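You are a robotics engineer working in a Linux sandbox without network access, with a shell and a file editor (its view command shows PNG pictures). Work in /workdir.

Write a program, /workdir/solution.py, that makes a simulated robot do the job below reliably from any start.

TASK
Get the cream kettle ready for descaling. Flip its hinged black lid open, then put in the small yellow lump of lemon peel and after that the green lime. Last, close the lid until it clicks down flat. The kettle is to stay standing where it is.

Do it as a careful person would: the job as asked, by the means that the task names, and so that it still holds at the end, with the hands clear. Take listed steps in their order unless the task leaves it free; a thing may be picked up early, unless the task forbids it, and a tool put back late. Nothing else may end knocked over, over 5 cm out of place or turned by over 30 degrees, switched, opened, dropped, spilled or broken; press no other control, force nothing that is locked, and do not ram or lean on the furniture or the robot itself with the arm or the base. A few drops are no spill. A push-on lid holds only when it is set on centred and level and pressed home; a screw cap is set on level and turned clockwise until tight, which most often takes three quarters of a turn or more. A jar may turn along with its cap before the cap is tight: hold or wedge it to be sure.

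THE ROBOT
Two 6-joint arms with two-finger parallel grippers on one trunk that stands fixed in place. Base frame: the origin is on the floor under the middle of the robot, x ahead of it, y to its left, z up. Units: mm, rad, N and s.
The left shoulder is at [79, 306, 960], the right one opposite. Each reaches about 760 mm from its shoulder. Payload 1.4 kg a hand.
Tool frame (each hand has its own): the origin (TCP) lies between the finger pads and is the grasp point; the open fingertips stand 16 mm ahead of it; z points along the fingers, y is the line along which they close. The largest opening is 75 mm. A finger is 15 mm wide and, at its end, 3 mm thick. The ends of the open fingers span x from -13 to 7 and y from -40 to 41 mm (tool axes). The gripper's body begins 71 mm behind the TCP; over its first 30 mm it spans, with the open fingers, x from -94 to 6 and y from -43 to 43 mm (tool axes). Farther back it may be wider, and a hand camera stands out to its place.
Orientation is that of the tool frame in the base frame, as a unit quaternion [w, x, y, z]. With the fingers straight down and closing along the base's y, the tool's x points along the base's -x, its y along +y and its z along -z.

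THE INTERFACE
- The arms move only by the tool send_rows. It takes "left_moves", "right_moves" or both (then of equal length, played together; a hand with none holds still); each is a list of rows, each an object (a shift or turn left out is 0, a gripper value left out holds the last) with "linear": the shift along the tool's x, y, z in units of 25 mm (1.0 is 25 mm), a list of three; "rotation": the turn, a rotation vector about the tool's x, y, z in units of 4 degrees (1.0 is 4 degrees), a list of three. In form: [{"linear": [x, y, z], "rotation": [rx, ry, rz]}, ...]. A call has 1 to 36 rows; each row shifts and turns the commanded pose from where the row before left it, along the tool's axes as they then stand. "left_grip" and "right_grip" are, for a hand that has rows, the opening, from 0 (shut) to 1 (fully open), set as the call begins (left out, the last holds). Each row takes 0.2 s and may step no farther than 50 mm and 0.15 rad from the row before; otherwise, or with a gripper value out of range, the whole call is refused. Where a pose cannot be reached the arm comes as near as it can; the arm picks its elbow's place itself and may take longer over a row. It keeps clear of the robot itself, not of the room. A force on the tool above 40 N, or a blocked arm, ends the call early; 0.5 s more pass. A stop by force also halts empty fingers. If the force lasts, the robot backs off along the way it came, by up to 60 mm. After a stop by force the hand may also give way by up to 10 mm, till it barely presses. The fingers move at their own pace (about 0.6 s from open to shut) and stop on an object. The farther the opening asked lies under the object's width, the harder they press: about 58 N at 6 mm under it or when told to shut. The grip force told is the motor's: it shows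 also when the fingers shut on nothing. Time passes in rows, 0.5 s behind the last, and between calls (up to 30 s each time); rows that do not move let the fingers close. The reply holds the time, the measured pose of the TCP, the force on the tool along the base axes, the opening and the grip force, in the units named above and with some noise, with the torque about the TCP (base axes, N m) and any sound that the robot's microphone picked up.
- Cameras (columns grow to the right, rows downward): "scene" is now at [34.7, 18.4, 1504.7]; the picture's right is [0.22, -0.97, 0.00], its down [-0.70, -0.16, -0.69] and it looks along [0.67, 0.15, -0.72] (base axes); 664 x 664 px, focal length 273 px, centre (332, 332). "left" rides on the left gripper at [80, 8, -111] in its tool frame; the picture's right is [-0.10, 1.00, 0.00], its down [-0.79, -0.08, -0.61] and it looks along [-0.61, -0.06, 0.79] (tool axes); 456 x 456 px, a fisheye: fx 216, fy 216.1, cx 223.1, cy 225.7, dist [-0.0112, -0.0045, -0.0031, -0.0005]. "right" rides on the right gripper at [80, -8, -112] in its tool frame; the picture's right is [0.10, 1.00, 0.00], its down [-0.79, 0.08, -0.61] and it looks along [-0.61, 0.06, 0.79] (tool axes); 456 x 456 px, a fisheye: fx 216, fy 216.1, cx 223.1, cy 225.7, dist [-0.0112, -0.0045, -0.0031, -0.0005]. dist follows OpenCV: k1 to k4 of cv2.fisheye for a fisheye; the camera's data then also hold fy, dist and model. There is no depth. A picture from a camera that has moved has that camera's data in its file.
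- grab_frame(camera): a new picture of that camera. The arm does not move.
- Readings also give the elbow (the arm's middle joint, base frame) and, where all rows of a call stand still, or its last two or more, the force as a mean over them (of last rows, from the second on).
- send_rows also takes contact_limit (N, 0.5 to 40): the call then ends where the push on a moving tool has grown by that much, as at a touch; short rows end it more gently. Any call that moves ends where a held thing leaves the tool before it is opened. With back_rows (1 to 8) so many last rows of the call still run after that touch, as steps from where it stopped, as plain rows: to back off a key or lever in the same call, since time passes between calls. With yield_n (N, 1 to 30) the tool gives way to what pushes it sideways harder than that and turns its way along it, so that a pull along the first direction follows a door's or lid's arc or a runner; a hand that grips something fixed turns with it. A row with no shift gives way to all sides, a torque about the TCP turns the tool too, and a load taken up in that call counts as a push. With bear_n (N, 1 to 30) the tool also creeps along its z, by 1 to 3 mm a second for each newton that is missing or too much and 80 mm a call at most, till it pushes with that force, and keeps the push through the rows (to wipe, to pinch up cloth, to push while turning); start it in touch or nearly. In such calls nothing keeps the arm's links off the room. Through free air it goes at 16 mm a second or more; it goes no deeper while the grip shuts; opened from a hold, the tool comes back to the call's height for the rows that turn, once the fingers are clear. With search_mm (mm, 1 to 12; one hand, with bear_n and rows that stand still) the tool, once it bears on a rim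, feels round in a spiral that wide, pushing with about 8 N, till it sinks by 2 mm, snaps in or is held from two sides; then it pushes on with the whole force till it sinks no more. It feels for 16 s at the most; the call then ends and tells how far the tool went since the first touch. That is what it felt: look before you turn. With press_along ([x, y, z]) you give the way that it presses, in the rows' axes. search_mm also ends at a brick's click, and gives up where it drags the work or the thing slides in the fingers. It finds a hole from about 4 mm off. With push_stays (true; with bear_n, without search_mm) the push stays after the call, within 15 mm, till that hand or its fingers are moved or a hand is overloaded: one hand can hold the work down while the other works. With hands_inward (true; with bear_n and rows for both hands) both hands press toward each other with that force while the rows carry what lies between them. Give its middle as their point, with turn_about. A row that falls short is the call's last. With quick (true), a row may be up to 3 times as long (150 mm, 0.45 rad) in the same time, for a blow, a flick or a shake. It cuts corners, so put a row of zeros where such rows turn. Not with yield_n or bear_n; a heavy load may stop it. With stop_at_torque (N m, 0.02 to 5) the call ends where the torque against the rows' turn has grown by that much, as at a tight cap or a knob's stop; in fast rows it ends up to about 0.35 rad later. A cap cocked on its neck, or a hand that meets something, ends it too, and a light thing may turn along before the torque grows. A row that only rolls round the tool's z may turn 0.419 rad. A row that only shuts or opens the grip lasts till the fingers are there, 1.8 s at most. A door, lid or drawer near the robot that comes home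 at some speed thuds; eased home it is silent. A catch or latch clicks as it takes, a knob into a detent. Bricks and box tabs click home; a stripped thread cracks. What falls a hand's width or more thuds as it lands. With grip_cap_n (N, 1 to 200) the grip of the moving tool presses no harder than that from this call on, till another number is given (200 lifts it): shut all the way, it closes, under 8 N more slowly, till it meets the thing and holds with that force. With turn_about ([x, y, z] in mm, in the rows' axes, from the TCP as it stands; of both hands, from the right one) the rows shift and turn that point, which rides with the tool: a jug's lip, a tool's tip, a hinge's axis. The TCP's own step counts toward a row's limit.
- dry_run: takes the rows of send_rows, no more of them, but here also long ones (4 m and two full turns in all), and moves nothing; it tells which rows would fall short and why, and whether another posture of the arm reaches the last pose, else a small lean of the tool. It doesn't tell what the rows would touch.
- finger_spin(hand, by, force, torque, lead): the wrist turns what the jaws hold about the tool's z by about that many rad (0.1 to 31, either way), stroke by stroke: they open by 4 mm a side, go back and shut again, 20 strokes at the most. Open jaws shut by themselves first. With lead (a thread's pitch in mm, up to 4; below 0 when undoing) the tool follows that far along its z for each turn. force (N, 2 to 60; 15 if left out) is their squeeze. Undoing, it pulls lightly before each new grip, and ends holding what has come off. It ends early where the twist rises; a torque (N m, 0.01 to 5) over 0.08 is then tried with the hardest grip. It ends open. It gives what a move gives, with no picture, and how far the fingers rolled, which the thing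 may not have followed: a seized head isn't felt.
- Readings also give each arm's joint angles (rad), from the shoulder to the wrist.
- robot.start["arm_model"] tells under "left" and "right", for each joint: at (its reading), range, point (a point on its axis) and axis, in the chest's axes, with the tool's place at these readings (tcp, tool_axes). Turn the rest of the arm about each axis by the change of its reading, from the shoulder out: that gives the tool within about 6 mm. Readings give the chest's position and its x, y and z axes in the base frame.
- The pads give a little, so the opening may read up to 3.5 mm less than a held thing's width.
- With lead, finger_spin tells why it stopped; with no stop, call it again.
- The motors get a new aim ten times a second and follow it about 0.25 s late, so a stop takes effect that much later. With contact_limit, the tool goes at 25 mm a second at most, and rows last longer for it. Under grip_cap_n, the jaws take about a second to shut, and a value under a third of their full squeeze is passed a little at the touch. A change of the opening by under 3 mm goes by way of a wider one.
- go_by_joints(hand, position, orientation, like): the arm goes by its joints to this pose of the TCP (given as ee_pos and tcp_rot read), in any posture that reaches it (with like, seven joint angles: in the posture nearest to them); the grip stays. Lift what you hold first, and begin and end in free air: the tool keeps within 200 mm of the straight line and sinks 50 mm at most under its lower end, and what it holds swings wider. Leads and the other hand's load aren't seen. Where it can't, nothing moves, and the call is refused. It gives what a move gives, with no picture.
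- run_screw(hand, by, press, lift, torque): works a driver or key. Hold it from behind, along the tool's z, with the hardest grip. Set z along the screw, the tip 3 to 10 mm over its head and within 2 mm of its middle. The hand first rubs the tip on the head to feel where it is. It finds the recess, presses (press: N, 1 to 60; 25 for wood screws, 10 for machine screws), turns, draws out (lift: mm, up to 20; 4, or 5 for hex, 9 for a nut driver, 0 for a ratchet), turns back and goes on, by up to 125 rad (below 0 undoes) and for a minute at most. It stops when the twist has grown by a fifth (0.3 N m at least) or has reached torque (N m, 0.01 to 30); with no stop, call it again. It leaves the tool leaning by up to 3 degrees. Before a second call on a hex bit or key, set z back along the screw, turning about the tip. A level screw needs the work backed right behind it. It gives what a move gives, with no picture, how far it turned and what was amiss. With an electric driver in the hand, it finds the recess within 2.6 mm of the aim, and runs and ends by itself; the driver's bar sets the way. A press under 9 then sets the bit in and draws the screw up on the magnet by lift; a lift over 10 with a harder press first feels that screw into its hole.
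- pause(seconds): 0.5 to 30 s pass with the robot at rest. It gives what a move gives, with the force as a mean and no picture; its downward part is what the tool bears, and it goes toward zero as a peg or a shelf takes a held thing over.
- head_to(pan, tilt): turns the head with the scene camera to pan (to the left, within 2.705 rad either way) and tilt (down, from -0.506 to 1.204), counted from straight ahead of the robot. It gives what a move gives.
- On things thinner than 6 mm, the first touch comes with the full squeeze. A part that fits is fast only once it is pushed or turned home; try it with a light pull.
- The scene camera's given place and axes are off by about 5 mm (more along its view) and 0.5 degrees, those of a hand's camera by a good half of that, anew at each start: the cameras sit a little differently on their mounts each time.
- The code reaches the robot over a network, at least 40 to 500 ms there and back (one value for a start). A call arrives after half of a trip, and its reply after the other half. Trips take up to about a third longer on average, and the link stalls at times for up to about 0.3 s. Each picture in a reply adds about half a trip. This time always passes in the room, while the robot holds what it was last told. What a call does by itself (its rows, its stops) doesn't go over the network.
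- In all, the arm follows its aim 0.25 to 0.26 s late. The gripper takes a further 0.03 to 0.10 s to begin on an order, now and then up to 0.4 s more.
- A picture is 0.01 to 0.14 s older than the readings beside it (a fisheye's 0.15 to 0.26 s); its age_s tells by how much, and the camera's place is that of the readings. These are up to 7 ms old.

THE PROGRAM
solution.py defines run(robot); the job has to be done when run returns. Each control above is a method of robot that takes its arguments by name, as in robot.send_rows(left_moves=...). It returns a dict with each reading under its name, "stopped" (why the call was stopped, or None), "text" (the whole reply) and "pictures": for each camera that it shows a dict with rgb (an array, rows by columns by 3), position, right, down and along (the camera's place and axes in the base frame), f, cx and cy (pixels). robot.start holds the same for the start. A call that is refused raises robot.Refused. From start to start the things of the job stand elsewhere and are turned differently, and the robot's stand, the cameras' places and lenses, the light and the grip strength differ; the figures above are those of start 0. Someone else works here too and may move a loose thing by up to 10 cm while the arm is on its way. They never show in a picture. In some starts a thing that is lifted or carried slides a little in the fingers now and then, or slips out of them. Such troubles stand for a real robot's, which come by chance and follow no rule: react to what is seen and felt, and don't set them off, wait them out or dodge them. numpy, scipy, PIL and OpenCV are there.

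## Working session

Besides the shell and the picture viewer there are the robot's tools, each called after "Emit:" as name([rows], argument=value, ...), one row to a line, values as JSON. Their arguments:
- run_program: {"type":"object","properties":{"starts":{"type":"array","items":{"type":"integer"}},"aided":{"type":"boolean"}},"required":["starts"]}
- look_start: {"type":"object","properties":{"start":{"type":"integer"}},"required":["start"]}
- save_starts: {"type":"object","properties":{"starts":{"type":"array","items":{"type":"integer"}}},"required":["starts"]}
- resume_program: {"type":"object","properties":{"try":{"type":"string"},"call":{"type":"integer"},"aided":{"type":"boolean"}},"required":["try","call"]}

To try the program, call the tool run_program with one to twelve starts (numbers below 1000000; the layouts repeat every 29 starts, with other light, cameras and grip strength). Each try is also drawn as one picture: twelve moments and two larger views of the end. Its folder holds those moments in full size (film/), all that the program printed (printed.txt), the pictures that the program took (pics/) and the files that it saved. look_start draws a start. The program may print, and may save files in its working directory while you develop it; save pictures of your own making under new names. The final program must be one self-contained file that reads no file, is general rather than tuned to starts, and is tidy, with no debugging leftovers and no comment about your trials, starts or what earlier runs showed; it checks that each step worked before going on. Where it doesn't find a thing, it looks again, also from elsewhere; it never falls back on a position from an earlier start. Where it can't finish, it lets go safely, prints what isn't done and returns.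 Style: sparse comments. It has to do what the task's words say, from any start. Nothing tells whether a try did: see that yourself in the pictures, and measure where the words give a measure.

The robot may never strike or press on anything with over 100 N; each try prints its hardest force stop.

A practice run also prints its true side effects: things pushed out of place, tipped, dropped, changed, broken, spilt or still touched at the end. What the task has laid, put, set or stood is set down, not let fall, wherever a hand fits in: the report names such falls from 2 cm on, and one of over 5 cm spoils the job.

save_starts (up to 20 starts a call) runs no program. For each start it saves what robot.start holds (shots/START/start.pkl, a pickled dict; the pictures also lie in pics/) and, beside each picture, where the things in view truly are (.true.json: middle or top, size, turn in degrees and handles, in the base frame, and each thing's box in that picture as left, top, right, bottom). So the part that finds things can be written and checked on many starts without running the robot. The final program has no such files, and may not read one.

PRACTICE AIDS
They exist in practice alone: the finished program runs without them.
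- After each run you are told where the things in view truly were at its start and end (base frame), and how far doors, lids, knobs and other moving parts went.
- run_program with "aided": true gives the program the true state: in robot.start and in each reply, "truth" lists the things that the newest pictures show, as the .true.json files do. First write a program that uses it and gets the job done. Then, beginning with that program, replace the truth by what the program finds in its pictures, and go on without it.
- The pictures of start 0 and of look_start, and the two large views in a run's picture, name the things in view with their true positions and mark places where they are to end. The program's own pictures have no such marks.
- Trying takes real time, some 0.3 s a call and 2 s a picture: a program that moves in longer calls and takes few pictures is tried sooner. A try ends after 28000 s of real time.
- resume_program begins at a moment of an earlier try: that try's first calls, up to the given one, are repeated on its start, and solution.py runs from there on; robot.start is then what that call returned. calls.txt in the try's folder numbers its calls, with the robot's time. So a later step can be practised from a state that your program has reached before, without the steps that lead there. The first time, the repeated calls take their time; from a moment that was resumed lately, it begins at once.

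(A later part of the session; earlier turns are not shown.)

Emit:
run_program(starts=[1,3,13,16,20], aided=true)

```text
start 1: the program ran to its end; ended at 141 s after 63 calls; force stops 0; side effects: none; picture: runs/015_start1/film.png
truly, at the start (base frame, mm): kettle lid middle [552.0, -83.0, 1113.0], turned to -0.0 degrees (shut 0.0, open 82.0); lemon peel middle [583.0, 133.0, 925.0], turned 171.0 degrees; kettle middle [557.0, -55.0, 1012.0], turned 81.0 degrees; lime middle [660.0, -266.0, 937.0], turned -73.0 degrees; carrot end middle [409.0, -320.0, 925.0], turned 0.0 degrees; top snack drawer middle [585.0, 115.0, 746.0], slid to 0.0 (shut 0.0, open 475.0)
truly, at the end (base frame, mm): kettle lid middle [552.0, -83.0, 1113.0], turned to -0.0 degrees (shut 0.0, open 82.0); lemon peel middle [583.0, 133.0, 925.0], turned 171.0 degrees; kettle middle [557.0, -55.0, 1012.0], turned 81.0 degrees; lime middle [660.0, -266.0, 937.0], turned -73.0 degrees; carrot end middle [409.0, -320.0, 925.0], turned 0.0 degrees
truly, parts that move: kettle lid turns from 0 (shut) to 82 (open) degrees: -0 at the start, -0 to -0 on the way, -0 at the end; top snack drawer slides from 0 (shut) to 475 (open) mm: 0 at the start, 0 to 0 on the way, 0 at the end; kettle switch turns from 0 (shut) to 14 (open) degrees: -0 at the start, -0 to -0 on the way, 0 at the end; salad spinner crank turns from 0 (shut) to 360 (open) degrees: 0 at the start, 0 to 0 on the way, 0 at the end; salad spinner lid turns from 0 (shut) to 100 (open) degrees: -0 at the start, -0 to -0 on the way, -0 at the end; spinner basket turns from 0 (shut) to 360 (open) degrees: 0 at the start, 0 to 0 on the way, 0 at the end
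[6 10s] survey q 0.82 lq 0.91 shift [ 1.3 -2.4 -0.4] turn [-0.1  0.1  1.5] lid -2.1 TRUE foot [552.2 -85.6 914. ] yaw 81 lid -0.0
[6 10s] room [557.3 -86.4 914. ] yaw 85.0 {lime=([ 660.5 -261.4  937. ] (660.00 -266.00 937.00)) lemon peel=([577.  132.8 925. ] (583.00 133.00 925.00)) carrot end=([ 410.4 -314.6  925. ] (409.00 -320.00 925.00))}
[7 18s]    left 25 rows [ 471.6   -3.4 1202.1] F [-4.3  3.5 -4.4] w 75.20   
[9 21s]    left 8 rows [ 477.7  -13.9 1173.8] F [ 4.6 -2.9  3.5] w 75.20   
[11 24s]    left 11 rows [ 534.1  -11.  1171.9] F [-6.7  2.7 -4.5] w 75.20   
[14 35s]    right 20 rows [ 493.9 -110.  1173.5] F [-0.6 -0.4 -0.4] w 75.10   
[16 41s]    right 22 rows [ 469.4 -106.4 1212.1] F [-4.2 -0.3 -4.5] w 75.10   
[18 44s]    right 11 rows [ 520.7 -139.5 1159.1] F [ 5.  -1.2  3.9] w 75.10   
[21 54s]    left 19 rows [ 527.3  189.5 1040.4] F [-5.2  0.8 -4.2] w 75.20   
[31 71s]    right 17 rows [ 582.1 -253.6 1039.1] F [-5.9 -1.4 -3.6] w 75.10   
[39 82s] open {cost=0.31 side=left hold=(4.32 0.26 0.26 1.43)} {cost=inf}
[40 89s]    left 28 rows [ 495.6  -67.1 1178.1] F [-3.3  5.1 -4. ] w 52.10   
[41 89s] sight left q 0.50 lq 0.37 shift [ 6.2 -5.8  5.1] turn [-4.7  1.  -1.3] lid 0.0 TRUE foot [552.2 -85.6 914. ] yaw 81 lid -0.0
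[43 91s] sight left q 0.62 lq 0.61 shift [ 0.5 -4.5 10.1] turn [-4.6  1.2 -0.3] lid 0.0 TRUE foot [552.2 -85.6 914. ] yaw 81 lid -0.0
[47 98s]    left 2 rows [ 553.4  -99.  1151.1] F [ 2.5 -4.4  4.6] w 21.50   
[48 100s]    left 7 rows [ 554.9  -93.1 1158.9] F [ 3.2 -1.9  1.2] w 13.10  stopped in row 7 (left hand): the held thing left the tool; the commanded pose is now the measured one 
the left arm was stopped: stopped in row 7 (left hand): the held thing left the tool; the commanded pose is now the measured one
the knob slipped out of the fingers
[50 105s]    left 15 rows [ 523.8   23.7 1166.3] F [ 1.7 -1.2 -0.1] w 75.10   
[52 109s]    left 14 rows [ 492.4  -18.7 1209.3] F [ 4.  -1.5  2. ] w 75.10   
[54 111s]    left 7 rows [ 488.5  -51.  1171.5] F [-0.6  1.9  0.9] w 75.10   
[57 124s]    right 27 rows [ 487.1 -100.6 1191.1] F [-3.5 -2.1 -3.6] w 75.10   
[59 129s]    right 20 rows [ 501.3 -137.8 1188.8] F [-3.6  1.1 -2.8] w 75.10   
[61 134s]    right 21 rows [ 508.8  -90.6 1179.7] F [-3.7 -1.6 -5.4] w 75.10   
cpu 6 calls 63 time 141.1

start 3: the program ran to its end; ended at 170 s after 68 calls; force stops 0; side effects: none; picture: runs/015_start3/film.png
truly, at the start (base frame, mm): kettle lid middle [414.0, -61.0, 1113.0], turned to -0.0 degrees (shut 0.0, open 82.0); lemon peel middle [510.0, 208.0, 925.0], turned 170.0 degrees; kettle middle [412.0, -89.0, 1012.0], turned -94.0 degrees; lime middle [646.0, -239.0, 937.0], turned -38.0 degrees; carrot end middle [460.0, -362.0, 925.0], turned 0.0 degrees; kettle switch middle [314.0, -107.0, 936.0], turned to -0.0 degrees (shut 0.0, open 14.0); top snack drawer middle [585.0, 115.0, 746.0], slid to 0.0 (shut 0.0, open 475.0)
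truly, at the end (base frame, mm): kettle lid middle [411.0, -112.0, 1170.0], turned to 82.0 degrees (shut 0.0, open 82.0); lemon peel middle [510.0, 208.0, 925.0], turned 170.0 degrees; kettle middle [413.0, -90.0, 1012.0], turned -95.0 degrees; lime middle [646.0, -239.0, 937.0], turned -38.0 degrees; carrot end middle [460.0, -362.0, 925.0], turned 0.0 degrees; kettle switch middle [314.0, -106.0, 936.0], turned to 0.0 degrees (shut 0.0, open 14.0)
truly, parts that move: kettle lid turns from 0 (shut) to 82 (open) degrees: -0 at the start, -0 to 82 on the way, 82 at the end; kettle switch turns from 0 (shut) to 14 (open) degrees: -0 at the start, -0 to -0 on the way, 0 at the end; top snack drawer slides from 0 (shut) to 475 (open) mm: 0 at the start, 0 to 0 on the way, 0 at the end; salad spinner crank turns from 0 (shut) to 360 (open) degrees: 0 at the start, 0 to 0 on the way, 0 at the end; salad spinner lid turns from 0 (shut) to 100 (open) degrees: -0 at the start, -0 to -0 on the way, -0 at the end; spinner basket turns from 0 (shut) to 360 (open) degrees: 0 at the start, 0 to 0 on the way, 0 at the end
.   0.1] lid 0.2 TRUE foot [414.2 -58.1 914. ] yaw -94 lid -0.0
[6 12s] room [412.5 -52.8 914. ] yaw 265.6 {lime=([ 652.  -237.7  937. ] (646.00 -239.00 937.00)) lemon peel=([510.9 214.6 925. ] (510.00 208.00 925.00)) carrot end=([ 457.8 -357.5  925. ] (460.00 -362.00 925.00))}
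[7 21s]    left 32 rows [ 390.1    9.6 1177.6] F [-2.1  1.1 -3.1] w 75.00   
[9 26s]    left 16 rows [ 389.6   -2.9 1232.6] F [-0.2  1.5 -0.8] w 75.00   
[11 29s]    left 5 rows [ 348.4    5.9 1178.1] F [ 4.2 -1.7  4.1] w 75.00   
[14 40s]    right 20 rows [ 360.3 -111.5 1175.3] F [ 2.  -0.6  2.8] w 74.90   
[16 46s]    right 22 rows [ 338.1 -115.1 1210.8] F [-1.7  1.3 -2.4] w 74.90   
[18 50s]    right 11 rows [ 394.1 -139.5 1154.8] F [ 2.  -1.3  3.3] w 74.90   
[21 61s]    left 15 rows [ 458.4  225.9 1049.6] F [ 0.   1.5 -0.3] w 75.00   
[30 79s]    right 18 rows [ 572.6 -219.7 1039.4] F [-5.3 -1.7 -1.3] w 74.90   
[38 92s] open {cost=0.05 side=right hold=(1.70 0.52 0.52 1.43)} {cost=inf}
[39 98s]    right 22 rows [ 358.4  -45.5 1191.3] F [-0.8 -1.8 -1.3] w 51.90   
[40 98s] sight right q 0.79 lq 0.82 shift [12.6 -9.1 -4.3] turn [-1.   0.5  0.8] lid -0.0 TRUE foot [414.2 -58.1 914. ] yaw -94 lid -0.0
[42 100s] sight right q 0.78 lq 0.65 shift [ 10.6 -10.1  -3.6] turn [-1.2  1.5  2.8] lid -0.0 TRUE foot [414.2 -58.1 914. ] yaw -94 lid -0.0
[45 108s]    right 2 rows [ 417.7  -48.5 1141.5] F [-2.3 -1.6 -0.1] w 23.30   
[46 110s] swing 20.50 [-0.7 -4.5  0.5]
[47 112s] swing 41.00 [-1.1 -3.5 -0.7]
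[48 115s] swing 61.50 [-1.1  4.  -2.5]
[49 117s] swing 82.00 [-0.2  0.9 -1.8]
[51 120s]    right 2 rows [ 411.3 -146.6 1187.4] F [ 1.7  0.1 -0.2] w 52.20   
[54 127s] survey q 0.77 lq 0.69 shift [ 0.9  0.5 -0.1] turn [-0.1  0.   1. ] lid 81.0 TRUE foot [415.7 -59.1 914. ] yaw -95 lid 82.0
[54 127s] room [415.4 -52.3 914. ] yaw 265.5 {lime=([ 651.9 -237.7  937. ] (646.00 -239.00 937.00)) lemon peel=([510.9 214.6 925. ] (510.00 208.00 925.00)) carrot end=([ 457.9 -357.6  925. ] (460.00 -362.00 925.00))}
[55 136s]    left 32 rows [ 370.3   -1.  1212.5] F [-4.6  5.4 -8.7] w 75.00   
[57 141s]    left 18 rows [ 375.1   -6.2 1193.1] F [ 2.5 -3.3  4.6] w 75.00   
[59 144s]    left 10 rows [ 355.    -1.7 1218.5] F [ 2.2 -1.7  3.7] w 75.00   
[62 156s]    right 22 rows [ 323.6 -136.6 1227.1] F [ 0.  -0.2  2.8] w 75.20   
[64 160s]    right 10 rows [ 349.1  -92.8 1235.7] F [-1.  -1.4 -2.4] w 75.20   
[66 165s]    right 14 rows [ 394.1 -171.  1230. ] F [0.9 0.9 2.2] w 75.20   
cpu 6 calls 68 time 170.0

start 13: the program ran to its end; ended at 189 s after 86 calls; force stops 0; side effects: none; picture: runs/015_start13/film.png
truly, at the start (base frame, mm): kettle lid middle [546.0, 49.0, 1113.0], turned to -0.0 degrees (shut 0.0, open 82.0); lemon peel middle [589.0, 190.0, 925.0], turned 68.0 degrees; kettle middle [518.0, 44.0, 1012.0], turned -170.0 degrees; lime middle [446.0, -148.0, 937.0], turned 11.0 degrees; carrot end middle [406.0, -270.0, 925.0], turned 0.0 degrees; kettle switch middle [477.0, 135.0, 936.0], turned to -0.0 degrees (shut 0.0, open 14.0); top snack drawer middle [585.0, 165.0, 746.0], slid to 0.0 (shut 0.0, open 475.0)
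truly, at the end (base frame, mm): kettle lid middle [495.0, 38.0, 1170.0], turned to 81.7 degrees (shut 0.0, open 82.0); lemon peel middle [589.0, 190.0, 925.0], turned 68.0 degrees; kettle middle [516.0, 43.0, 1012.0], turned -167.0 degrees; lime middle [446.0, -148.0, 937.0], turned 11.0 degrees; carrot end middle [406.0, -270.0, 925.0], turned 0.0 degrees; kettle switch middle [471.0, 132.0, 936.0], turned to 0.0 degrees (shut 0.0, open 14.0)
truly, parts that move: kettle lid turns from 0 (shut) to 82 (open) degrees: -0 at the start, -0 to 82 on the way, 81.7 at the end; kettle switch turns from 0 (shut) to 14 (open) degrees: -0 at the start, -0 to -0 on the way, 0 at the end; top snack drawer slides from 0 (shut) to 475 (open) mm: 0 at the start, 0 to 0 on the way, 0 at the end; salad spinner crank turns from 0 (shut) to 360 (open) degrees: 0 at the start, 0 to 0 on the way, 0 at the end; salad spinner lid turns from 0 (shut) to 100 (open) degrees: -0 at the start, -0 to -0 on the way, -0 at the end; spinner basket turns from 0 (shut) to 360 (open) degrees: 0 at the start, 0 to 0 on the way, 0 at the end
eld thing left the tool; the commanded pose is now the measured one 
the left arm was stopped: stopped in row 5 (left hand): the held thing left the tool; the commanded pose is now the measured one
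[48 103s]    left 2 rows [ 557.    44.  1155.4] F [-4.2  1.  -2.9] w 52.20   
[52 112s] survey q 0.90 lq 1.00 shift [-0.  -0.1  0.3] turn [-0.   0.1 -1. ] lid -0.9 TRUE foot [548.5  49.4 914. ] yaw -170 lid -0.0
[52 112s] room [551.1  58.4 914. ] yaw 190.4 {lemon peel=([586.9 198.1 925. ] (589.00 190.00 925.00)) lime=([ 448.9 -139.6  937. ] (446.00 -148.00 937.00)) carrot end=([ 405.8 -260.   925. ] (406.00 -270.00 925.00))}
[52 112s] open {cost=0.13 side=left hold=(1.96 0.35 0.35 1.43)} {cost=inf}
[53 118s]    left 22 rows [ 530.3  114.5 1181.2] F [-0.6  1.1  0.8] w 52.20   
[54 118s] sight left q 0.64 lq 0.48 shift [ -2.2 -19.3   3. ] turn [ 0.2 -2.1  0.1] lid -0.0 TRUE foot [548.5  49.4 914. ] yaw -170 lid -0.0
[56 120s] sight left q 0.56 lq 0.56 shift [ -0.8 -18.1   3.7] turn [ 1.4 -1.7  2. ] lid -0.0 TRUE foot [548.5  49.4 914. ] yaw -170 lid -0.0
[61 129s]    left 2 rows [ 561.3   49.9 1145.5] F [0.6 0.1 2.1] w 23.10   
[62 131s] swing 20.50 [-5.1 -2.8  2.5]
[63 133s] swing 41.00 [-4.1 -2.7 -1.3]
[64 135s] swing 61.50 [-2.8 -3.1 -3.6]
[65 137s] swing 82.00 [ 3.3 -3.  -4.5]
[68 141s]    left 2 rows [ 465.    24.  1185.6] F [-4.8  3.4  0. ] w 52.30   
[70 148s]    left 35 rows [ 213.7  208.7 1337.7] F [ 3.2 -0.2 -2.2] w 52.30   (left hand out of reach, approached as far as the arm can)
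[71 150s]    left 24 rows [ 231.5  285.8 1363.8] F [ 0.   0.3 -4.2] w 52.30   (left hand out of reach, approached as far as the arm can)
[72 150s] survey q 0.85 lq 1.00 shift [ 1.5 -0.2 -1.7] turn [ 0.  -0.1 -0.9] lid 80.4 TRUE foot [546.2  50.  914. ] yaw -167 lid 81.7
[72 150s] room [546.6  58.2 914. ] yaw 192.5 {lemon peel=([586.8 198.3 925. ] (589.00 190.00 925.00)) lime=([ 448.9 -139.6  937. ] (446.00 -148.00 937.00)) carrot end=([ 405.8 -260.   925. ] (406.00 -270.00 925.00))}
[73 156s]    left 21 rows [ 508.4  172.5 1180.3] F [-2.1 -1.2 -2.8] w 74.90   
[75 160s]    left 16 rows [ 450.    70.9 1263.8] F [ 3.  -0.5  3.8] w 74.90   
[77 164s]    left 11 rows [ 427.9   46.1 1210.5] F [ 2.8 -3.8  4. ] w 74.90   
[80 176s]    right 23 rows [ 440.2   18.3 1166. ] F [ 0.2 -0.5  0.4] w 74.90   
[82 180s]    right 11 rows [ 449.   -20.7 1233.1] F [-3.8 -0.8 -4.1] w 74.90   
[84 183s]    right 11 rows [ 500.1  -43.9 1197.6] F [-8.1 -1.5 -7.1] w 74.90   
cpu 8 calls 86 time 189.0

start 16: the program ran to its end; ended at 181 s after 84 calls; force stops 0; side effects: none; picture: runs/015_start16/film.png
truly, at the start (base frame, mm): kettle lid middle [464.0, -14.0, 1113.0], turned to -0.0 degrees (shut 0.0, open 82.0); lemon peel middle [485.0, 130.0, 925.0], turned -94.0 degrees; kettle middle [492.0, -18.0, 1012.0], turned -7.0 degrees; lime middle [569.0, -155.0, 937.0], turned 156.0 degrees; carrot end middle [510.0, -269.0, 925.0], turned 0.0 degrees; kettle switch middle [505.0, -116.0, 936.0], turned to -0.0 degrees (shut 0.0, open 14.0); top snack drawer middle [635.0, 65.0, 746.0], slid to 0.0 (shut 0.0, open 475.0)
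truly, at the end (base frame, mm): kettle lid middle [515.0, -19.0, 1170.0], turned to 81.9 degrees (shut 0.0, open 82.0); lemon peel middle [485.0, 130.0, 925.0], turned -94.0 degrees; kettle middle [494.0, -17.0, 1012.0], turned -9.0 degrees; lime middle [569.0, -155.0, 937.0], turned 156.0 degrees; carrot end middle [510.0, -269.0, 925.0], turned 0.0 degrees; kettle switch middle [502.0, -116.0, 936.0], turned to 0.0 degrees (shut 0.0, open 14.0)
truly, parts that move: kettle lid turns from 0 (shut) to 82 (open) degrees: -0 at the start, -0 to 82 on the way, 81.9 at the end; kettle switch turns from 0 (shut) to 14 (open) degrees: -0 at the start, -0 to -0 on the way, 0 at the end; top snack drawer slides from 0 (shut) to 475 (open) mm: 0 at the start, 0 to 0 on the way, 0 at the end; salad spinner crank turns from 0 (shut) to 360 (open) degrees: 0 at the start, 0 to 0 on the way, 0 at the end; salad spinner lid turns from 0 (shut) to 100 (open) degrees: -0 at the start, -0 to -0 on the way, -0 at the end; spinner basket turns from 0 (shut) to 360 (open) degrees: 0 at the start, 0 to 0 on the way, 0 at the end
2.5] w 74.90   
[14 35s]    right 21 rows [ 420.9  -58.8 1167.7] F [2.7 2.2 2.7] w 75.00   
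[16 40s]    right 22 rows [ 395.8  -64.2 1211.9] F [-1.6  0.6 -0.8] w 75.00   
[18 43s]    right 11 rows [ 451.7  -87.2 1155.2] F [-2.7  0.1 -0.4] w 75.00   
[21 54s]    left 20 rows [ 444.8  190.5 1034.7] F [ 0.8 -0.4  1.3] w 74.90   
[30 69s]    right 18 rows [ 512.7 -165.3 1050.5] F [-5.4 -2.1 -3. ] w 75.00   
[38 81s] open {cost=inf side=left hold=(0.00 0.17 0.00 1.43)} {cost=2.34 lift={cost=0.99 side=right hold=(1.05 0.17 0.00 0.73)} side=left axes=hpr[-5, 5, -60] sideways=12}
[39 91s]    right 23 rows [ 413.4  -72.2 1173.3] F [-0.3 -1.1  1.2] w 52.10   
[40 91s] sight right q 0.63 lq 0.45 shift [-3.7 10.4  8.2] turn [-1.1 -1.6  1.1] lid -0.0 TRUE foot [461.2 -14.2 914. ] yaw -7 lid -0.0
[43 94s] sight right q 0.55 lq 0.60 shift [-7.4 11.4  8.8] turn [-1.5 -1.7  1.1] lid -0.0 TRUE foot [461.2 -14.2 914. ] yaw -7 lid -0.0
[48 102s]    right 2 rows [ 445.3   -9.  1148. ] F [1.1 1.  0. ] w 23.10   
[49 104s] swing 21.00 [ 1.5 -1.2  6.1]
[50 107s] swing 42.00 [ 1.1 -1.7  6.2]
[53 114s]    left 23 rows [ 378.8   13.1 1151.2] F [0.6 0.  1.2] w 0.00   
[54 114s] sight left q 0.63 lq 0.96 shift [-22.6   0.   13.1] turn [-3.8 -1.9 -0.3] lid 43.9 TRUE foot [461.2 -14.2 914. ] yaw -7 lid 44.1
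[57 117s] sight left q 0.66 lq 0.97 shift [-19.5   4.7  15.3] turn [-1.9 -2.4 -1.2] lid 41.5 TRUE foot [461.2 -14.2 914. ] yaw -7 lid 44.1
[60 122s]    right 2 rows [ 484.8  -14.7 1193.7] F [-1.8 -0.3 -2.9] w 52.40   
[67 136s] lid by left q 0.60 lq 0.89 shift [-18.1   6.8  14.9] turn [-3.9 -2.2 -3.2] lid 79.2 TRUE foot [463.4 -12.2 914. ] yaw -9 lid 81.9
[70 144s] survey q 0.88 lq 0.99 shift [ 2.   0.2 -0.7] turn [ 0.  -0.1  0.7] lid 81.5 TRUE foot [463.4 -12.2 914. ] yaw -9 lid 81.9
[70 144s] room [472.6 -15.3 914. ] yaw 350.6 {lime=([ 576.9 -160.   937. ] (569.00 -155.00 937.00)) lemon peel=([492.3 125.4 925. ] (485.00 130.00 925.00)) carrot end=([ 514.7 -273.   925. ] (510.00 -269.00 925.00))}
[71 150s]    left 22 rows [ 424.3   45.4 1199.5] F [-7.   3.4 -9.5] w 75.10   
[73 152s]    left 7 rows [ 406.2   42.8 1217.9] F [ 4.5 -1.7  5.6] w 75.10   
[75 155s]    left 7 rows [ 364.5   13.4 1203.9] F [-1.2  3.5 -3.8] w 75.10   
[78 165s]    right 22 rows [ 411.3  -49.1 1187.6] F [0.4 0.5 0.1] w 74.90   
[80 168s]    right 8 rows [ 432.8  -89.  1188.9] F [3.9 1.2 4.3] w 74.90   
[82 173s]    right 21 rows [ 426.3  -44.8 1187.3] F [-4.3 -2.3 -2.6] w 74.90   
cpu 12 calls 84 time 180.6

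start 20: the program ran to its end; ended at 161 s after 72 calls; force stops 0; side effects: none; picture: runs/015_start20/film.png
truly, at the start (base frame, mm): kettle lid middle [489.0, -11.0, 1113.0], turned to -0.0 degrees (shut 0.0, open 82.0); lemon peel middle [476.0, 255.0, 925.0], turned -53.0 degrees; kettle middle [478.0, 15.0, 1012.0], turned 114.0 degrees; lime middle [659.0, -301.0, 937.0], turned -112.0 degrees; carrot end middle [460.0, -279.0, 925.0], turned 0.0 degrees; kettle switch middle [556.0, 76.0, 936.0], turned to -0.0 degrees (shut 0.0, open 14.0); top snack drawer middle [585.0, 65.0, 746.0], slid to 0.0 (shut 0.0, open 475.0)
truly, at the end (base frame, mm): kettle lid middle [464.0, 38.0, 1170.0], turned to 81.9 degrees (shut 0.0, open 82.0); lemon peel middle [476.0, 255.0, 925.0], turned -53.0 degrees; kettle middle [475.0, 19.0, 1012.0], turned 119.0 degrees; lime middle [659.0, -301.0, 937.0], turned -112.0 degrees; carrot end middle [460.0, -279.0, 925.0], turned 0.0 degrees
truly, parts that move: kettle lid turns from 0 (shut) to 82 (open) degrees: -0 at the start, -0 to 82 on the way, 81.9 at the end; kettle switch turns from 0 (shut) to 14 (open) degrees: -0 at the start, -0 to -0 on the way, 0 at the end; top snack drawer slides from 0 (shut) to 475 (open) mm: 0 at the start, 0 to 0 on the way, 0 at the end; salad spinner crank turns from 0 (shut) to 360 (open) degrees: 0 at the start, 0 to 0 on the way, 0 at the end; salad spinner lid turns from 0 (shut) to 100 (open) degrees: -0 at the start, -0 to -0 on the way, -0 at the end; spinner basket turns from 0 (shut) to 360 (open) degrees: 0 at the start, 0 to 0 on the way, 0 at the end
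 turn [-0.1  0.1  1. ] lid 2.5 TRUE foot [490.6 -13.3 914. ] yaw 114 lid -0.0
[6 11s] room [498.6 -22.  914. ] yaw 116.5 {lime=([ 664.2 -313.   937. ] (659.00 -301.00 937.00)) lemon peel=([479.  244.9 925. ] (476.00 255.00 925.00)) carrot end=([ 461.1 -286.6  925. ] (460.00 -279.00 925.00))}
[7 20s]    left 30 rows [ 453.2   68.  1179.8] F [-7.7  0.1 -6.2] w 74.90   
[9 24s]    left 16 rows [ 453.6   54.6 1234.3] F [-4.1  1.8 -6.3] w 74.90   
[11 26s]    left 5 rows [ 410.7   56.1 1178.8] F [2.6 0.  4.2] w 74.90   
[14 36s]    right 21 rows [ 420.7  -61.3 1204.4] F [-2.9 -2.  -3.9] w 75.00   
[16 42s]    right 20 rows [ 411.4  -48.8 1211.6] F [0.9 1.2 2.4] w 75.00   
[18 45s]    right 11 rows [ 464.8  -73.3 1158.8] F [0.5 0.  1.1] w 75.00   
[21 55s]    left 13 rows [ 426.2  253.8 1049.2] F [-3.1  0.9 -2.7] w 74.90   
[30 69s]    right 15 rows [ 584.6 -327.3 1039.8] F [-4.6 -1.  -1.3] w 75.00   
[39 82s] open {cost=0.13 side=right hold=(4.97 0.35 0.35 1.43)} {cost=inf}
[40 87s]    right 21 rows [ 456.6  -77.3 1180.7] F [-1.7 -1.6  0.1] w 51.90   
[41 87s] sight right q 0.65 lq 0.39 shift [ 10.7   7.1 -16.1] turn [-4.4  6.4 -3.4] lid -0.0 TRUE foot [490.6 -13.3 914. ] yaw 114 lid -0.0
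[43 89s] sight right q 0.54 lq 0.32 shift [ 12.8   5.3 -17. ] turn [-4.   5.4 -0.6] lid -0.0 TRUE foot [490.6 -13.3 914. ] yaw 114 lid -0.0
[48 98s]    right 2 rows [ 514.3  -32.1 1125.3] F [1.2 0.6 1.4] w 22.10   
[49 100s] swing 20.50 [-0.7  3.9  3.2]
[50 102s] swing 41.00 [-2.7  5.1 -0.9]
[51 104s] swing 61.50 [-2.6  0.2 -5.1]
[52 107s] swing 82.00 [-3.3  1.1 -7. ]
[55 110s]    right 2 rows [ 465.6   56.9 1165.6] F [-2.5 -4.7 -3. ] w 52.40   
[58 120s] survey q 0.80 lq 0.78 shift [ 1.4 -1.9 -1.8] turn [ 0. -0. -1.] lid 83.1 TRUE foot [490.   -8.1 914. ] yaw 119 lid 81.9
[58 120s] room [497.9 -17.9 914. ] yaw 118.5 {lime=([ 664.3 -313.   937. ] (659.00 -301.00 937.00)) lemon peel=([479.  244.9 925. ] (476.00 255.00 925.00)) carrot end=([ 461.  -286.5  925. ] (460.00 -279.00 925.00))}
[59 128s]    left 29 rows [ 450.2   96.5 1174.3] F [-4.   1.  -1.7] w 74.90   
[61 132s]    left 12 rows [ 400.8   34.6 1254.3] F [-3.2  3.  -5.7] w 74.90   
[63 135s]    left 11 rows [ 377.4   15.8 1200.1] F [-0.1 -1.1  1.4] w 74.90   
[66 146s]    right 21 rows [ 395.3  -71.  1221.5] F [ 1.6 -0.2 -2.7] w 74.80   
[68 150s]    right 14 rows [ 423.8  -40.1 1194.3] F [-2.9 -3.2 -4.4] w 74.80   
[70 156s]    right 21 rows [ 443.6  -74.8 1195.9] F [1.1 1.  2.4] w 74.80   
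cpu 7 calls 72 time 160.9
```

```bash
cd /workdir; ls; cat build.sh; wc -l src/*.py; cat src/a_head.py
```

```text
build.sh
dev
pics
runs
shots
solution.py
src
start0
#!/bin/bash
# build.sh [final | VERBOSE LOOKS [extra.py]]
cd /workdir
python3 - "$@" <<'PY'
import sys,re
parts=[open('src/'+f).read().strip('\n') for f in ('a_head.py','b_vision.py','b2_things.py','c_plan.py','d_arm.py','e_job.py')]
s='\n\n\n'.join(parts)+'\n'
if sys.argv[1:2]==['final']:
    s=''.join(l for l in s.splitlines(True) if '#DEV' not in l)
else:
    a=sys.argv[1:]+['0','0']
    if len(sys.argv)>3: s+='\n'+open(sys.argv[3]).read()
    s+=open('dev/hook.py').read()+f'VERBOSE={a[0]}\nLOOKS={a[1]}\n'
open('solution.py','w').write(s);compile(s,'solution.py','exec');print(len(s.splitlines()),'lines')
PY
   90 src/a_head.py
  107 src/b2_things.py
  300 src/b_vision.py
  424 src/c_plan.py
  116 src/d_arm.py
  406 src/e_job.py
 1443 total
"""Open the kettle's lid, put in the lemon peel and then the lime, and close the lid."""
import itertools

import cv2
import numpy as np
from scipy.spatial.transform import Rotation

# Lengths are in mm and angles in rad.
DEG = np.pi / 180
UP = np.array([0.0, 0.0, 1.0])
COUNTER = 914.0

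# The kettle in its own frame: origin under the body's axis, x toward the handle.
HINGE = np.array([62.0, 0.0, 199.0])
KNOB = np.array([-13.0, 0.0, 225.0])
RIM = 197.0
LID_OPEN = 82 * DEG
LID_FRONT = -38.0
LID_PROFILE = ((52, 191), (57.5, 199.5), (58, 202), (55, 205), (40, 209), (20, 212), (2, 213))
WALL = np.array([[0, 76], [12, 77], [30, 78], [80, 73], [150, 64], [RIM, 59]], float)
HANDLE = np.array([[60, 0, 178], [80, 0, 179], [100, 0, 179], [114, 0, 175], [123, 0, 166], [126, 0, 152],
                   [127, 0, 130], [127, 0, 105], [127, 0, 80], [124, 0, 63], [114, 0, 52], [100, 0, 48],
                   [78, 0, 46]], float)
HANDLE_RADIUS = 11.0
SWITCH = np.array([[38, -66, 22], [58, -101, 22]], float)


class Trouble(Exception):
    """A step went wrong and may be tried again."""


def unit(v):
    v = np.asarray(v, float)
    return v / np.linalg.norm(v, axis=-1, keepdims=True)


def norm(v):
    return np.linalg.norm(v, axis=-1)


def turn(vector):
    return Rotation.from_rotvec(vector).as_matrix()


def turn_of(matrix):
    return Rotation.from_matrix(matrix).as_rotvec()


def about(axis, angle):
    """Rotation matrices about axis 0, 1 or 2, for any array of angles."""
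    angle = np.asarray(angle, float)
    i, j = (axis + 1) % 3, (axis + 2) % 3
    out = np.zeros(angle.shape + (3, 3))
    out[..., axis, axis] = 1
    out[..., i, i] = out[..., j, j] = np.cos(angle)
    out[..., j, i] = np.sin(angle)
    out[..., i, j] = -np.sin(angle)
    return out


def apply(matrix, v):
    return (matrix @ np.asarray(v, float)[..., None])[..., 0]


def grid(*ranges):
    return [g.ravel() for g in np.meshgrid(*[np.asarray(r, float) for r in ranges], indexing="ij")]


def ring(radius, z, x=0.0, n=48):
    a = np.arange(n) * 2 * np.pi / n
    return np.stack([x + radius * np.cos(a), radius * np.sin(a), np.full(n, float(z))], -1)


def swung(points, angle):
    """Where points of the shut lid are when it stands open by that angle."""
    return HINGE + apply(about(1, angle), np.asarray(points, float) - HINGE)


class Kettle:
    def __init__(self, foot, yaw, lid=0.0):
        self.foot, self.yaw, self.lid = np.asarray(foot, float), float(yaw), float(lid)
        self.axes = about(2, yaw)

    def to_base(self, points):
        return self.foot + np.asarray(points, float) @ self.axes.T

    def to_own(self, points):
        return (np.asarray(points, float) - self.foot) @ self.axes
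```

```bash
cd /workdir; cat src/b_vision.py
```

```text
# ---------------------------------------------------------------- pictures

class Picture:
    def __init__(self, data):
        self.rgb = np.asarray(data["rgb"])[..., :3].astype(np.float32)
        gray = self.rgb.mean(-1)
        self.position = np.array(data["position"], float)
        axes = np.array([data["right"], data["down"], data["along"]], float).T
        self.axes = Rotation.from_matrix(axes).as_matrix()
        self.focal = np.array([data["f"], data.get("fy", data["f"])], float)
        self.centre = np.array([data["cx"], data["cy"]], float)
        self.dist = data.get("dist")
        self.usable = np.zeros(gray.shape, np.uint8)
        if self.dist is None:
            self.usable[3:-3, 3:-3] = 1
        else:
            size = gray.shape[0]
            cv2.circle(self.usable, (size // 2, size // 2), size // 2 - 8, 1, -1)
        pale = self.rgb[(self.rgb.min(-1) > 0.7 * self.rgb.max(-1)) & (gray > np.percentile(gray, 60))]
        cast = np.median(pale / pale.mean(-1, keepdims=True), 0) if len(pale) > 500 else np.ones(3)
        self.balanced = (self.rgb / cast).astype(np.float32)
        self.white = np.percentile(gray, 90)
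        # Anything coloured counts as light, so that only black things are dark.
        colourful = cv2.GaussianBlur(self.balanced, (0, 0), 0.7)
        self.light = gray + np.clip(np.ptp(colourful, axis=-1) - 8, 0, None)

    def hide(self, centres, radii):
        """Marks what lies behind these balls as not to be used."""
        local = (centres - self.position) @ self.axes
        for pixel, place, radius in zip(self.pixels(local), local, radii):
            if place[2] > 0.3 * norm(place) and norm(place) > 1.5 * radius:
                size = 1.15 * self.focal[0] * radius / (place[2] if self.dist is None else norm(place))
                cv2.circle(self.usable, tuple(int(v) for v in pixel), int(size + 2), 0, -1)

    def stretch(self, angle):
        k, t = self.dist, angle * angle
        return 1 + t * (k[0] + t * (k[1] + t * (k[2] + t * k[3])))

    def pixels(self, local):
        """Pixels of points given in the camera's own axes."""
        if self.dist is None:
            scale = 1 / np.maximum(local[..., 2], 1e-3)
        else:
            off = np.hypot(local[..., 0], local[..., 1]) + 1e-9
            angle = np.minimum(np.arctan2(off, local[..., 2]), 1.6)
            scale = angle * self.stretch(angle) / off
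        return self.centre + self.focal * local[..., :2] * scale[..., None]

    def project(self, points):
        return self.pixels((np.asarray(points, float) - self.position) @ self.axes)

    def rays(self, pixels):
        flat = (np.asarray(pixels, float) - self.centre) / self.focal
        if self.dist is None:
            return unit(np.concatenate([flat, np.ones_like(flat[..., :1])], -1)) @ self.axes.T
        off = norm(flat)[..., None] + 1e-9
        angle = off
        for _ in range(6):
            angle = off / self.stretch(angle)
        return np.concatenate([flat / off * np.sin(angle), np.cos(angle)], -1) @ self.axes.T

    def on_level(self, pixels, z):
        rays = self.rays(pixels)
        return self.position + rays * ((z - self.position[2]) / np.minimum(rays[..., 2:], -1e-3))


def sample(image, pixels):
    flat = np.asarray(pixels, np.float32).reshape(-1, 2)
    padded = np.zeros((-(-len(flat) // 256) * 256, 2), np.float32)
    padded[:len(flat)] = flat
    values = cv2.remap(image, padded.reshape(-1, 256, 2), None, cv2.INTER_LINEAR)
    return values.reshape((-1,) + image.shape[2:])[:len(flat)].reshape(pixels.shape[:-1] + image.shape[2:])


# ---------------------------------------------------------------- seeing the kettle

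def lid_cloud():
    points = np.concatenate([ring(r, z) for r, z in LID_PROFILE])
    points[:, 0] = np.maximum(points[:, 0], LID_FRONT)
    return points


LID_CLOUD = lid_cloud()
HEAD_CLOUD = np.concatenate([ring(r, z, KNOB[0], 24) for r, z in ((9, 221), (11.5, 224), (11.5, 227), (10, 229))])
NECK_CLOUD = np.concatenate([ring(5, z, KNOB[0], 16) for z in (210, 222)])
MOUTH_CLOUD = np.concatenate([ring(59.5, RIM - 3), ring(59.5, RIM + 1), ring(7, RIM - 1, -72, 12), ring(7, RIM + 2, -72, 12)])
BASE_CLOUD = np.concatenate([ring(76, 0), ring(76, 11)])
PADDLE_CLOUD = np.array(list(itertools.product((98, 128), (-12, 12), (19, 25))), float) @ about(2, -60 * DEG).T
MOUTH, LID, HEAD, NECK, BASE, PADDLE, SEAM, GRIP = range(8)


def behind_body(points, eye):
    steps = points[:, None] + unit(eye - points)[:, None] * np.arange(5, 260, 6)[:, None]
    wall = np.interp(steps[..., 2], WALL[:, 0], WALL[:, 1])
    return ((norm(steps[..., :2]) < wall - 1) & (steps[..., 2] < RIM - 3)).any(1)


def kettle_outline(eye, lid):
    """Points where the kettle's dark parts border on something lighter, seen from eye (kettle frame).

    Returns the points, their outward directions and the part that each belongs to.
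    """
    ahead = unit([0, 0, 170] - eye)
    across = unit(np.cross(ahead, UP))
    view = np.array([across, np.cross(ahead, across), ahead])

    def flat(points):
        local = (points - eye) @ view.T
        return (500 * local[:, :2] / np.maximum(local[:, 2:], 10)).astype(np.float32)

    def convex(cloud, spacing):
        hull = cloud[cv2.convexHull(flat(cloud), returnPoints=False)[:, 0]]
        closed = np.vstack([hull, hull[:1]])
        along = np.concatenate([[0], np.cumsum(norm(np.diff(flat(closed), axis=0)))]) * norm(cloud.mean(0) - eye) / 500
        at = np.arange(spacing / 2, along[-1], spacing)
        points = np.stack([np.interp(at, along, closed[:, i]) for i in range(3)], -1)
        out = unit(np.cross(np.diff(closed, axis=0)[np.searchsorted(along, at) - 1], points - eye))
        return points, out * np.sign(np.sum(out * (points - cloud.mean(0)), -1))[:, None], flat(hull)

    clouds = [(MOUTH_CLOUD, 5), (swung(LID_CLOUD, lid), 5), (swung(HEAD_CLOUD, lid), 2.5),
              (swung(NECK_CLOUD, lid), 2.5), (BASE_CLOUD, 8), (PADDLE_CLOUD, 5)]
    parts = [convex(*c) for c in clouds]
    hulls = [p[2] for p in parts[:BASE]]
    parts = [p[:2] for p in parts]

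    seam = ring(77, 11.5, n=60)
    seam = seam[np.sum(unit(seam[:, :2]) * unit(eye[:2] - seam[:, :2]), -1) > 0.25]
    parts.append((seam, np.tile(UP, (len(seam), 1))))
    at = np.arange(0.4, len(HANDLE) - 1.3, 0.34)
    spine = np.stack([np.interp(at, np.arange(len(HANDLE)), HANDLE[:, i]) for i in range(3)], -1)
    side = unit(np.cross(np.gradient(spine, axis=0), spine - eye))
    side = np.vstack([side, -side])
    edge = np.vstack([spine, spine]) + HANDLE_RADIUS * side
    free = norm(np.cross(unit(edge - eye)[:, None], spine - eye)).min(1) > HANDLE_RADIUS - 1
    parts.append((edge[free], side[free]))

    kept = []
    for part, (points, out) in enumerate(parts):
        probe = points + 1.5 * out
        keep = ~behind_body(probe, eye)
        for other, hull in enumerate(hulls):
            if other != part:
                keep &= np.array([cv2.pointPolygonTest(hull, (x, y), False) < 0 for x, y in flat(probe).tolist()], bool)
        if part == BASE:
            keep &= points[:, 2] < 2
        kept.append((points[keep], out[keep], np.full(keep.sum(), part)))
    return [np.concatenate(k) for k in zip(*kept)]


def contrast(picture, pixels, normals, reach):
    """How well the pixels lie on edges from dark to light, each from -0.65 to 0.75."""
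    inner, outer = sample(picture.light, pixels - reach * normals), sample(picture.light, pixels + reach * normals)
    return (np.clip((outer - inner) / (outer + inner + 25) / 0.35, -0.4, 1) - 0.25) * sample(picture.usable, pixels)


def edge_offsets(picture, pixels, normals, reach):
    """Offset along each normal to the best edge from dark to light, and that edge's strength."""
    steps = np.arange(-reach - 2, reach + 2.01, 0.5)
    along = normals[:, None, ::-1] * [1, -1]
    line = pixels[:, None] + normals[:, None] * steps[:, None]
    profile = sum(sample(picture.light, line + k * along) for k in (-1, 0, 1)) / 3
    rise = profile[:, 6:-2] - profile[:, 2:-6]
    strength = (profile[:, 8:] - profile[:, :-8]) / (profile[:, 8:] + profile[:, :-8] + 25)
    steps = steps[4:-4]
    peak = np.zeros(rise.shape, bool)
    peak[:, 1:-1] = (rise[:, 1:-1] >= rise[:, 2:]) & (rise[:, 1:-1] > rise[:, :-2])
    best = np.argmax(peak * np.clip(strength, 0, 0.45) * (1 - 0.5 * (steps / reach) ** 2), 1).clip(1, len(steps) - 2)
    rows = np.arange(len(best))
    low, mid, high = (rise[rows, best + k] for k in (-1, 0, 1))
    fine = np.clip(0.25 * (low - high) / np.minimum(low - 2 * mid + high, -1e-3), -0.25, 0.25)
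    return steps[best] + fine, np.clip(strength[rows, best] / 0.3, 0, 1) * peak[rows, best]


class KettleFit:
    """Where a picture shows the kettle: x is a shift, a turn about a pivot (base axes) and a change of the lid's angle."""

    def __init__(self, picture, kettle, pivot, spread, x=(0,) * 7):
        self.picture, self.kettle, self.pivot = picture, kettle, np.asarray(pivot, float)
        self.spread, self.x = np.asarray(spread, float), np.array(x, float)
        self.quality = self.lid_quality = 0.0

    @property
    def lid(self):
        return self.kettle.lid + self.x[6]

    def found(self):
        return Kettle((self.kettle.foot + self.x[:3]) * [1, 1, 0] + COUNTER * UP, self.kettle.yaw + self.x[5], self.lid)

    def place(self, points, x):
        return self.pivot + x[:3] + (self.kettle.to_base(points) - self.pivot) @ turn(x[3:6]).T

    def outline(self, x):
        eye = self.kettle.to_own(self.pivot + (self.picture.position - self.pivot - x[:3]) @ turn(x[3:6]))
        points, out, part = kettle_outline(eye, self.kettle.lid + x[6])
        pixels = self.picture.project(self.place(points, x))
        normals = unit(self.picture.project(self.place(points + out, x)) - pixels)
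        seen = sample(self.picture.usable, pixels) > 0
        return points[seen], part[seen], pixels[seen], normals[seen]

    def swing(self, span, tolerance):
        """First guess for a hand's camera: turns the outline about the eye and moves it nearer or farther."""
        points, _, _, normals = self.outline(self.x)
        if len(points) < 30:
            return self
        eye, axes = self.picture.position, self.picture.axes
        local = (self.place(points, self.x) - eye) @ axes
        middle = local.mean(0)
        pan, tilt, roll, farther = grid(*[np.arange(-span, span + 1e-6, 1.2 * DEG)] * 2, np.arange(-2, 3) * span / 3.5,
                                        np.array([-1, 0, 1]) * span / 3)
        turns = turn(np.stack([pan, tilt, 0 * pan], -1)) @ turn(roll[:, None] * unit(middle))
        scores = np.concatenate([
            contrast(self.picture, self.picture.pixels((local + farther[rows, None, None] * middle) @ np.swapaxes(turns[rows], 1, 2)),
                     normals, tolerance).sum(1) for rows in np.array_split(np.arange(len(pan)), 8)])
        best = np.argmax(scores - 2 * (pan ** 2 + tilt ** 2 + roll ** 2) / span ** 2)
        swing = axes @ turns[best] @ axes.T
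        self.x[:3] = eye + swing @ (self.pivot + self.x[:3] - eye + farther[best] * axes @ middle) - self.pivot
        self.x[3:6] = turn_of(swing @ turn(self.x[3:6]))
        return self

    def refine(self, reaches):
        for reach in reaches:
            points, part, pixels, normals = self.outline(self.x)
            if len(points) < 30:
                return self
            offsets, weights = edge_offsets(self.picture, pixels, normals, reach)
            on_lid = np.isin(part, (LID, HEAD, NECK))
            slopes = []
            for step in np.diag([1, 1, 1, 0.005, 0.005, 0.005, 0.005]):
                moved = self.place(np.where(on_lid[:, None], swung(points, step[6]), points), self.x + step)
                slopes.append(np.sum((self.picture.project(moved) - pixels) * normals, -1) / step.sum())
            slopes, change = np.array(slopes).T, np.zeros(7)
            for _ in range(8):
                miss = offsets - slopes @ change
                w = weights / (1 + (miss / (0.2 * reach + 0.3)) ** 2) ** 2 / 2
                change = np.linalg.solve(slopes.T @ (slopes * w[:, None]) + np.diag(self.spread ** -2.0),
                                         slopes.T @ (w * offsets) - self.x / self.spread ** 2)
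            self.x = self.x + change
        hits = (np.abs(miss) < 1.3) & (weights > 0.3)
        self.quality = hits.sum() / max(len(hits), 60)
        self.lid_quality = hits[on_lid].sum() / max(on_lid.sum(), 15)
        self.debug = (points, part, pixels, normals, miss, weights)  #DEV
        return self

    def find_lid(self):
        """Takes the lid's angle that suits the picture best."""
        angles = np.linspace(0, LID_OPEN, 28)
        scores = [contrast(self.picture, *self.outline(np.append(self.x[:6], angle - self.kettle.lid))[2:], 2.0).sum()
                  for angle in angles]
        self.kettle = Kettle(self.kettle.foot, self.kettle.yaw, angles[np.argmax(scores)])
        self.x[6] = 0
        return self


def likely_stands(picture, foot, yaws, lids, shifts, tolerance):
    """A kettle for each yaw and lid, shifted to suit the picture; the best comes first."""
    guesses = []
    for yaw, lid in itertools.product(yaws, lids):
        guess = Kettle(foot, yaw, lid)
        points, out, _ = kettle_outline(guess.to_own(picture.position), lid)
        normals = unit(picture.project(guess.to_base(points + out)) - picture.project(guess.to_base(points)))
        sums = contrast(picture, picture.project(guess.to_base(points) + shifts[:, None]), normals, tolerance).sum(1)
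        guesses.append((-sums.max(), Kettle(foot + shifts[np.argmax(sums)], yaw, lid)))
    return [guess for _, guess in sorted(guesses, key=lambda guess: guess[0])]


def fit_from_head(picture, near):
    shifts = np.stack(grid(range(-8, 9, 2), range(-8, 9, 2), [-4, 0, 4]), -1)
    guess = likely_stands(picture, near.foot, near.yaw + np.arange(-9, 10, 2) * DEG, [near.lid], shifts, 1.8)[0]
    fit = KettleFit(picture, guess, guess.foot, [30, 30, 3, 0.006, 0.006, 0.3, 1e-4])
    fit.refine([2.5, 2, 2]).find_lid().spread[6] = 0.05
    return fit.refine([2, 2])


def find_kettle(picture):
    """Searches the head camera's picture for the dark mouth over the pale body over the dark base."""
    feet = np.stack(grid(range(280, 820, 6), range(-450, 451, 6), [COUNTER]), -1)
    facing = about(2, np.arctan2(*(picture.position - feet)[:, 1::-1].T))

    def light_at(radius, z):
        return sample(picture.light, picture.project(feet[:, None] + apply(facing[:, None], ring(radius, z)[np.arange(-8, 9, 2)])))

    def darker(a, b):
        return np.clip((b - a) / (a + b + 25) / 0.3, -0.4, 1).mean(1)

    score = (darker(light_at(50, RIM), light_at(61, RIM - 14)) + darker(light_at(25, RIM), light_at(70, 100))
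             + np.minimum(darker(light_at(76, 5), light_at(78, 25)), darker(light_at(76, 5), light_at(90, 0))))
    shifts = np.stack(grid(range(-24, 25, 4), range(-24, 25, 4), [0]), -1)
    fits = []
    for _ in range(3):
        foot = feet[np.argmax(score)]
        score[norm(feet - foot) < 30] = -9
        guesses = likely_stands(picture, foot, np.arange(0, 360, 7.5) * DEG, (0, LID_OPEN), shifts, 3.0)
        for _ in range(3):
            fits.append(fit_from_head(picture, guesses[0]))
            guesses = [guess for guess in guesses if np.cos(guess.yaw - guesses[0].yaw) < 0.9]
        if any(fit.quality > 0.7 for fit in fits):
            break
    return max(fits, key=lambda fit: fit.quality)
```

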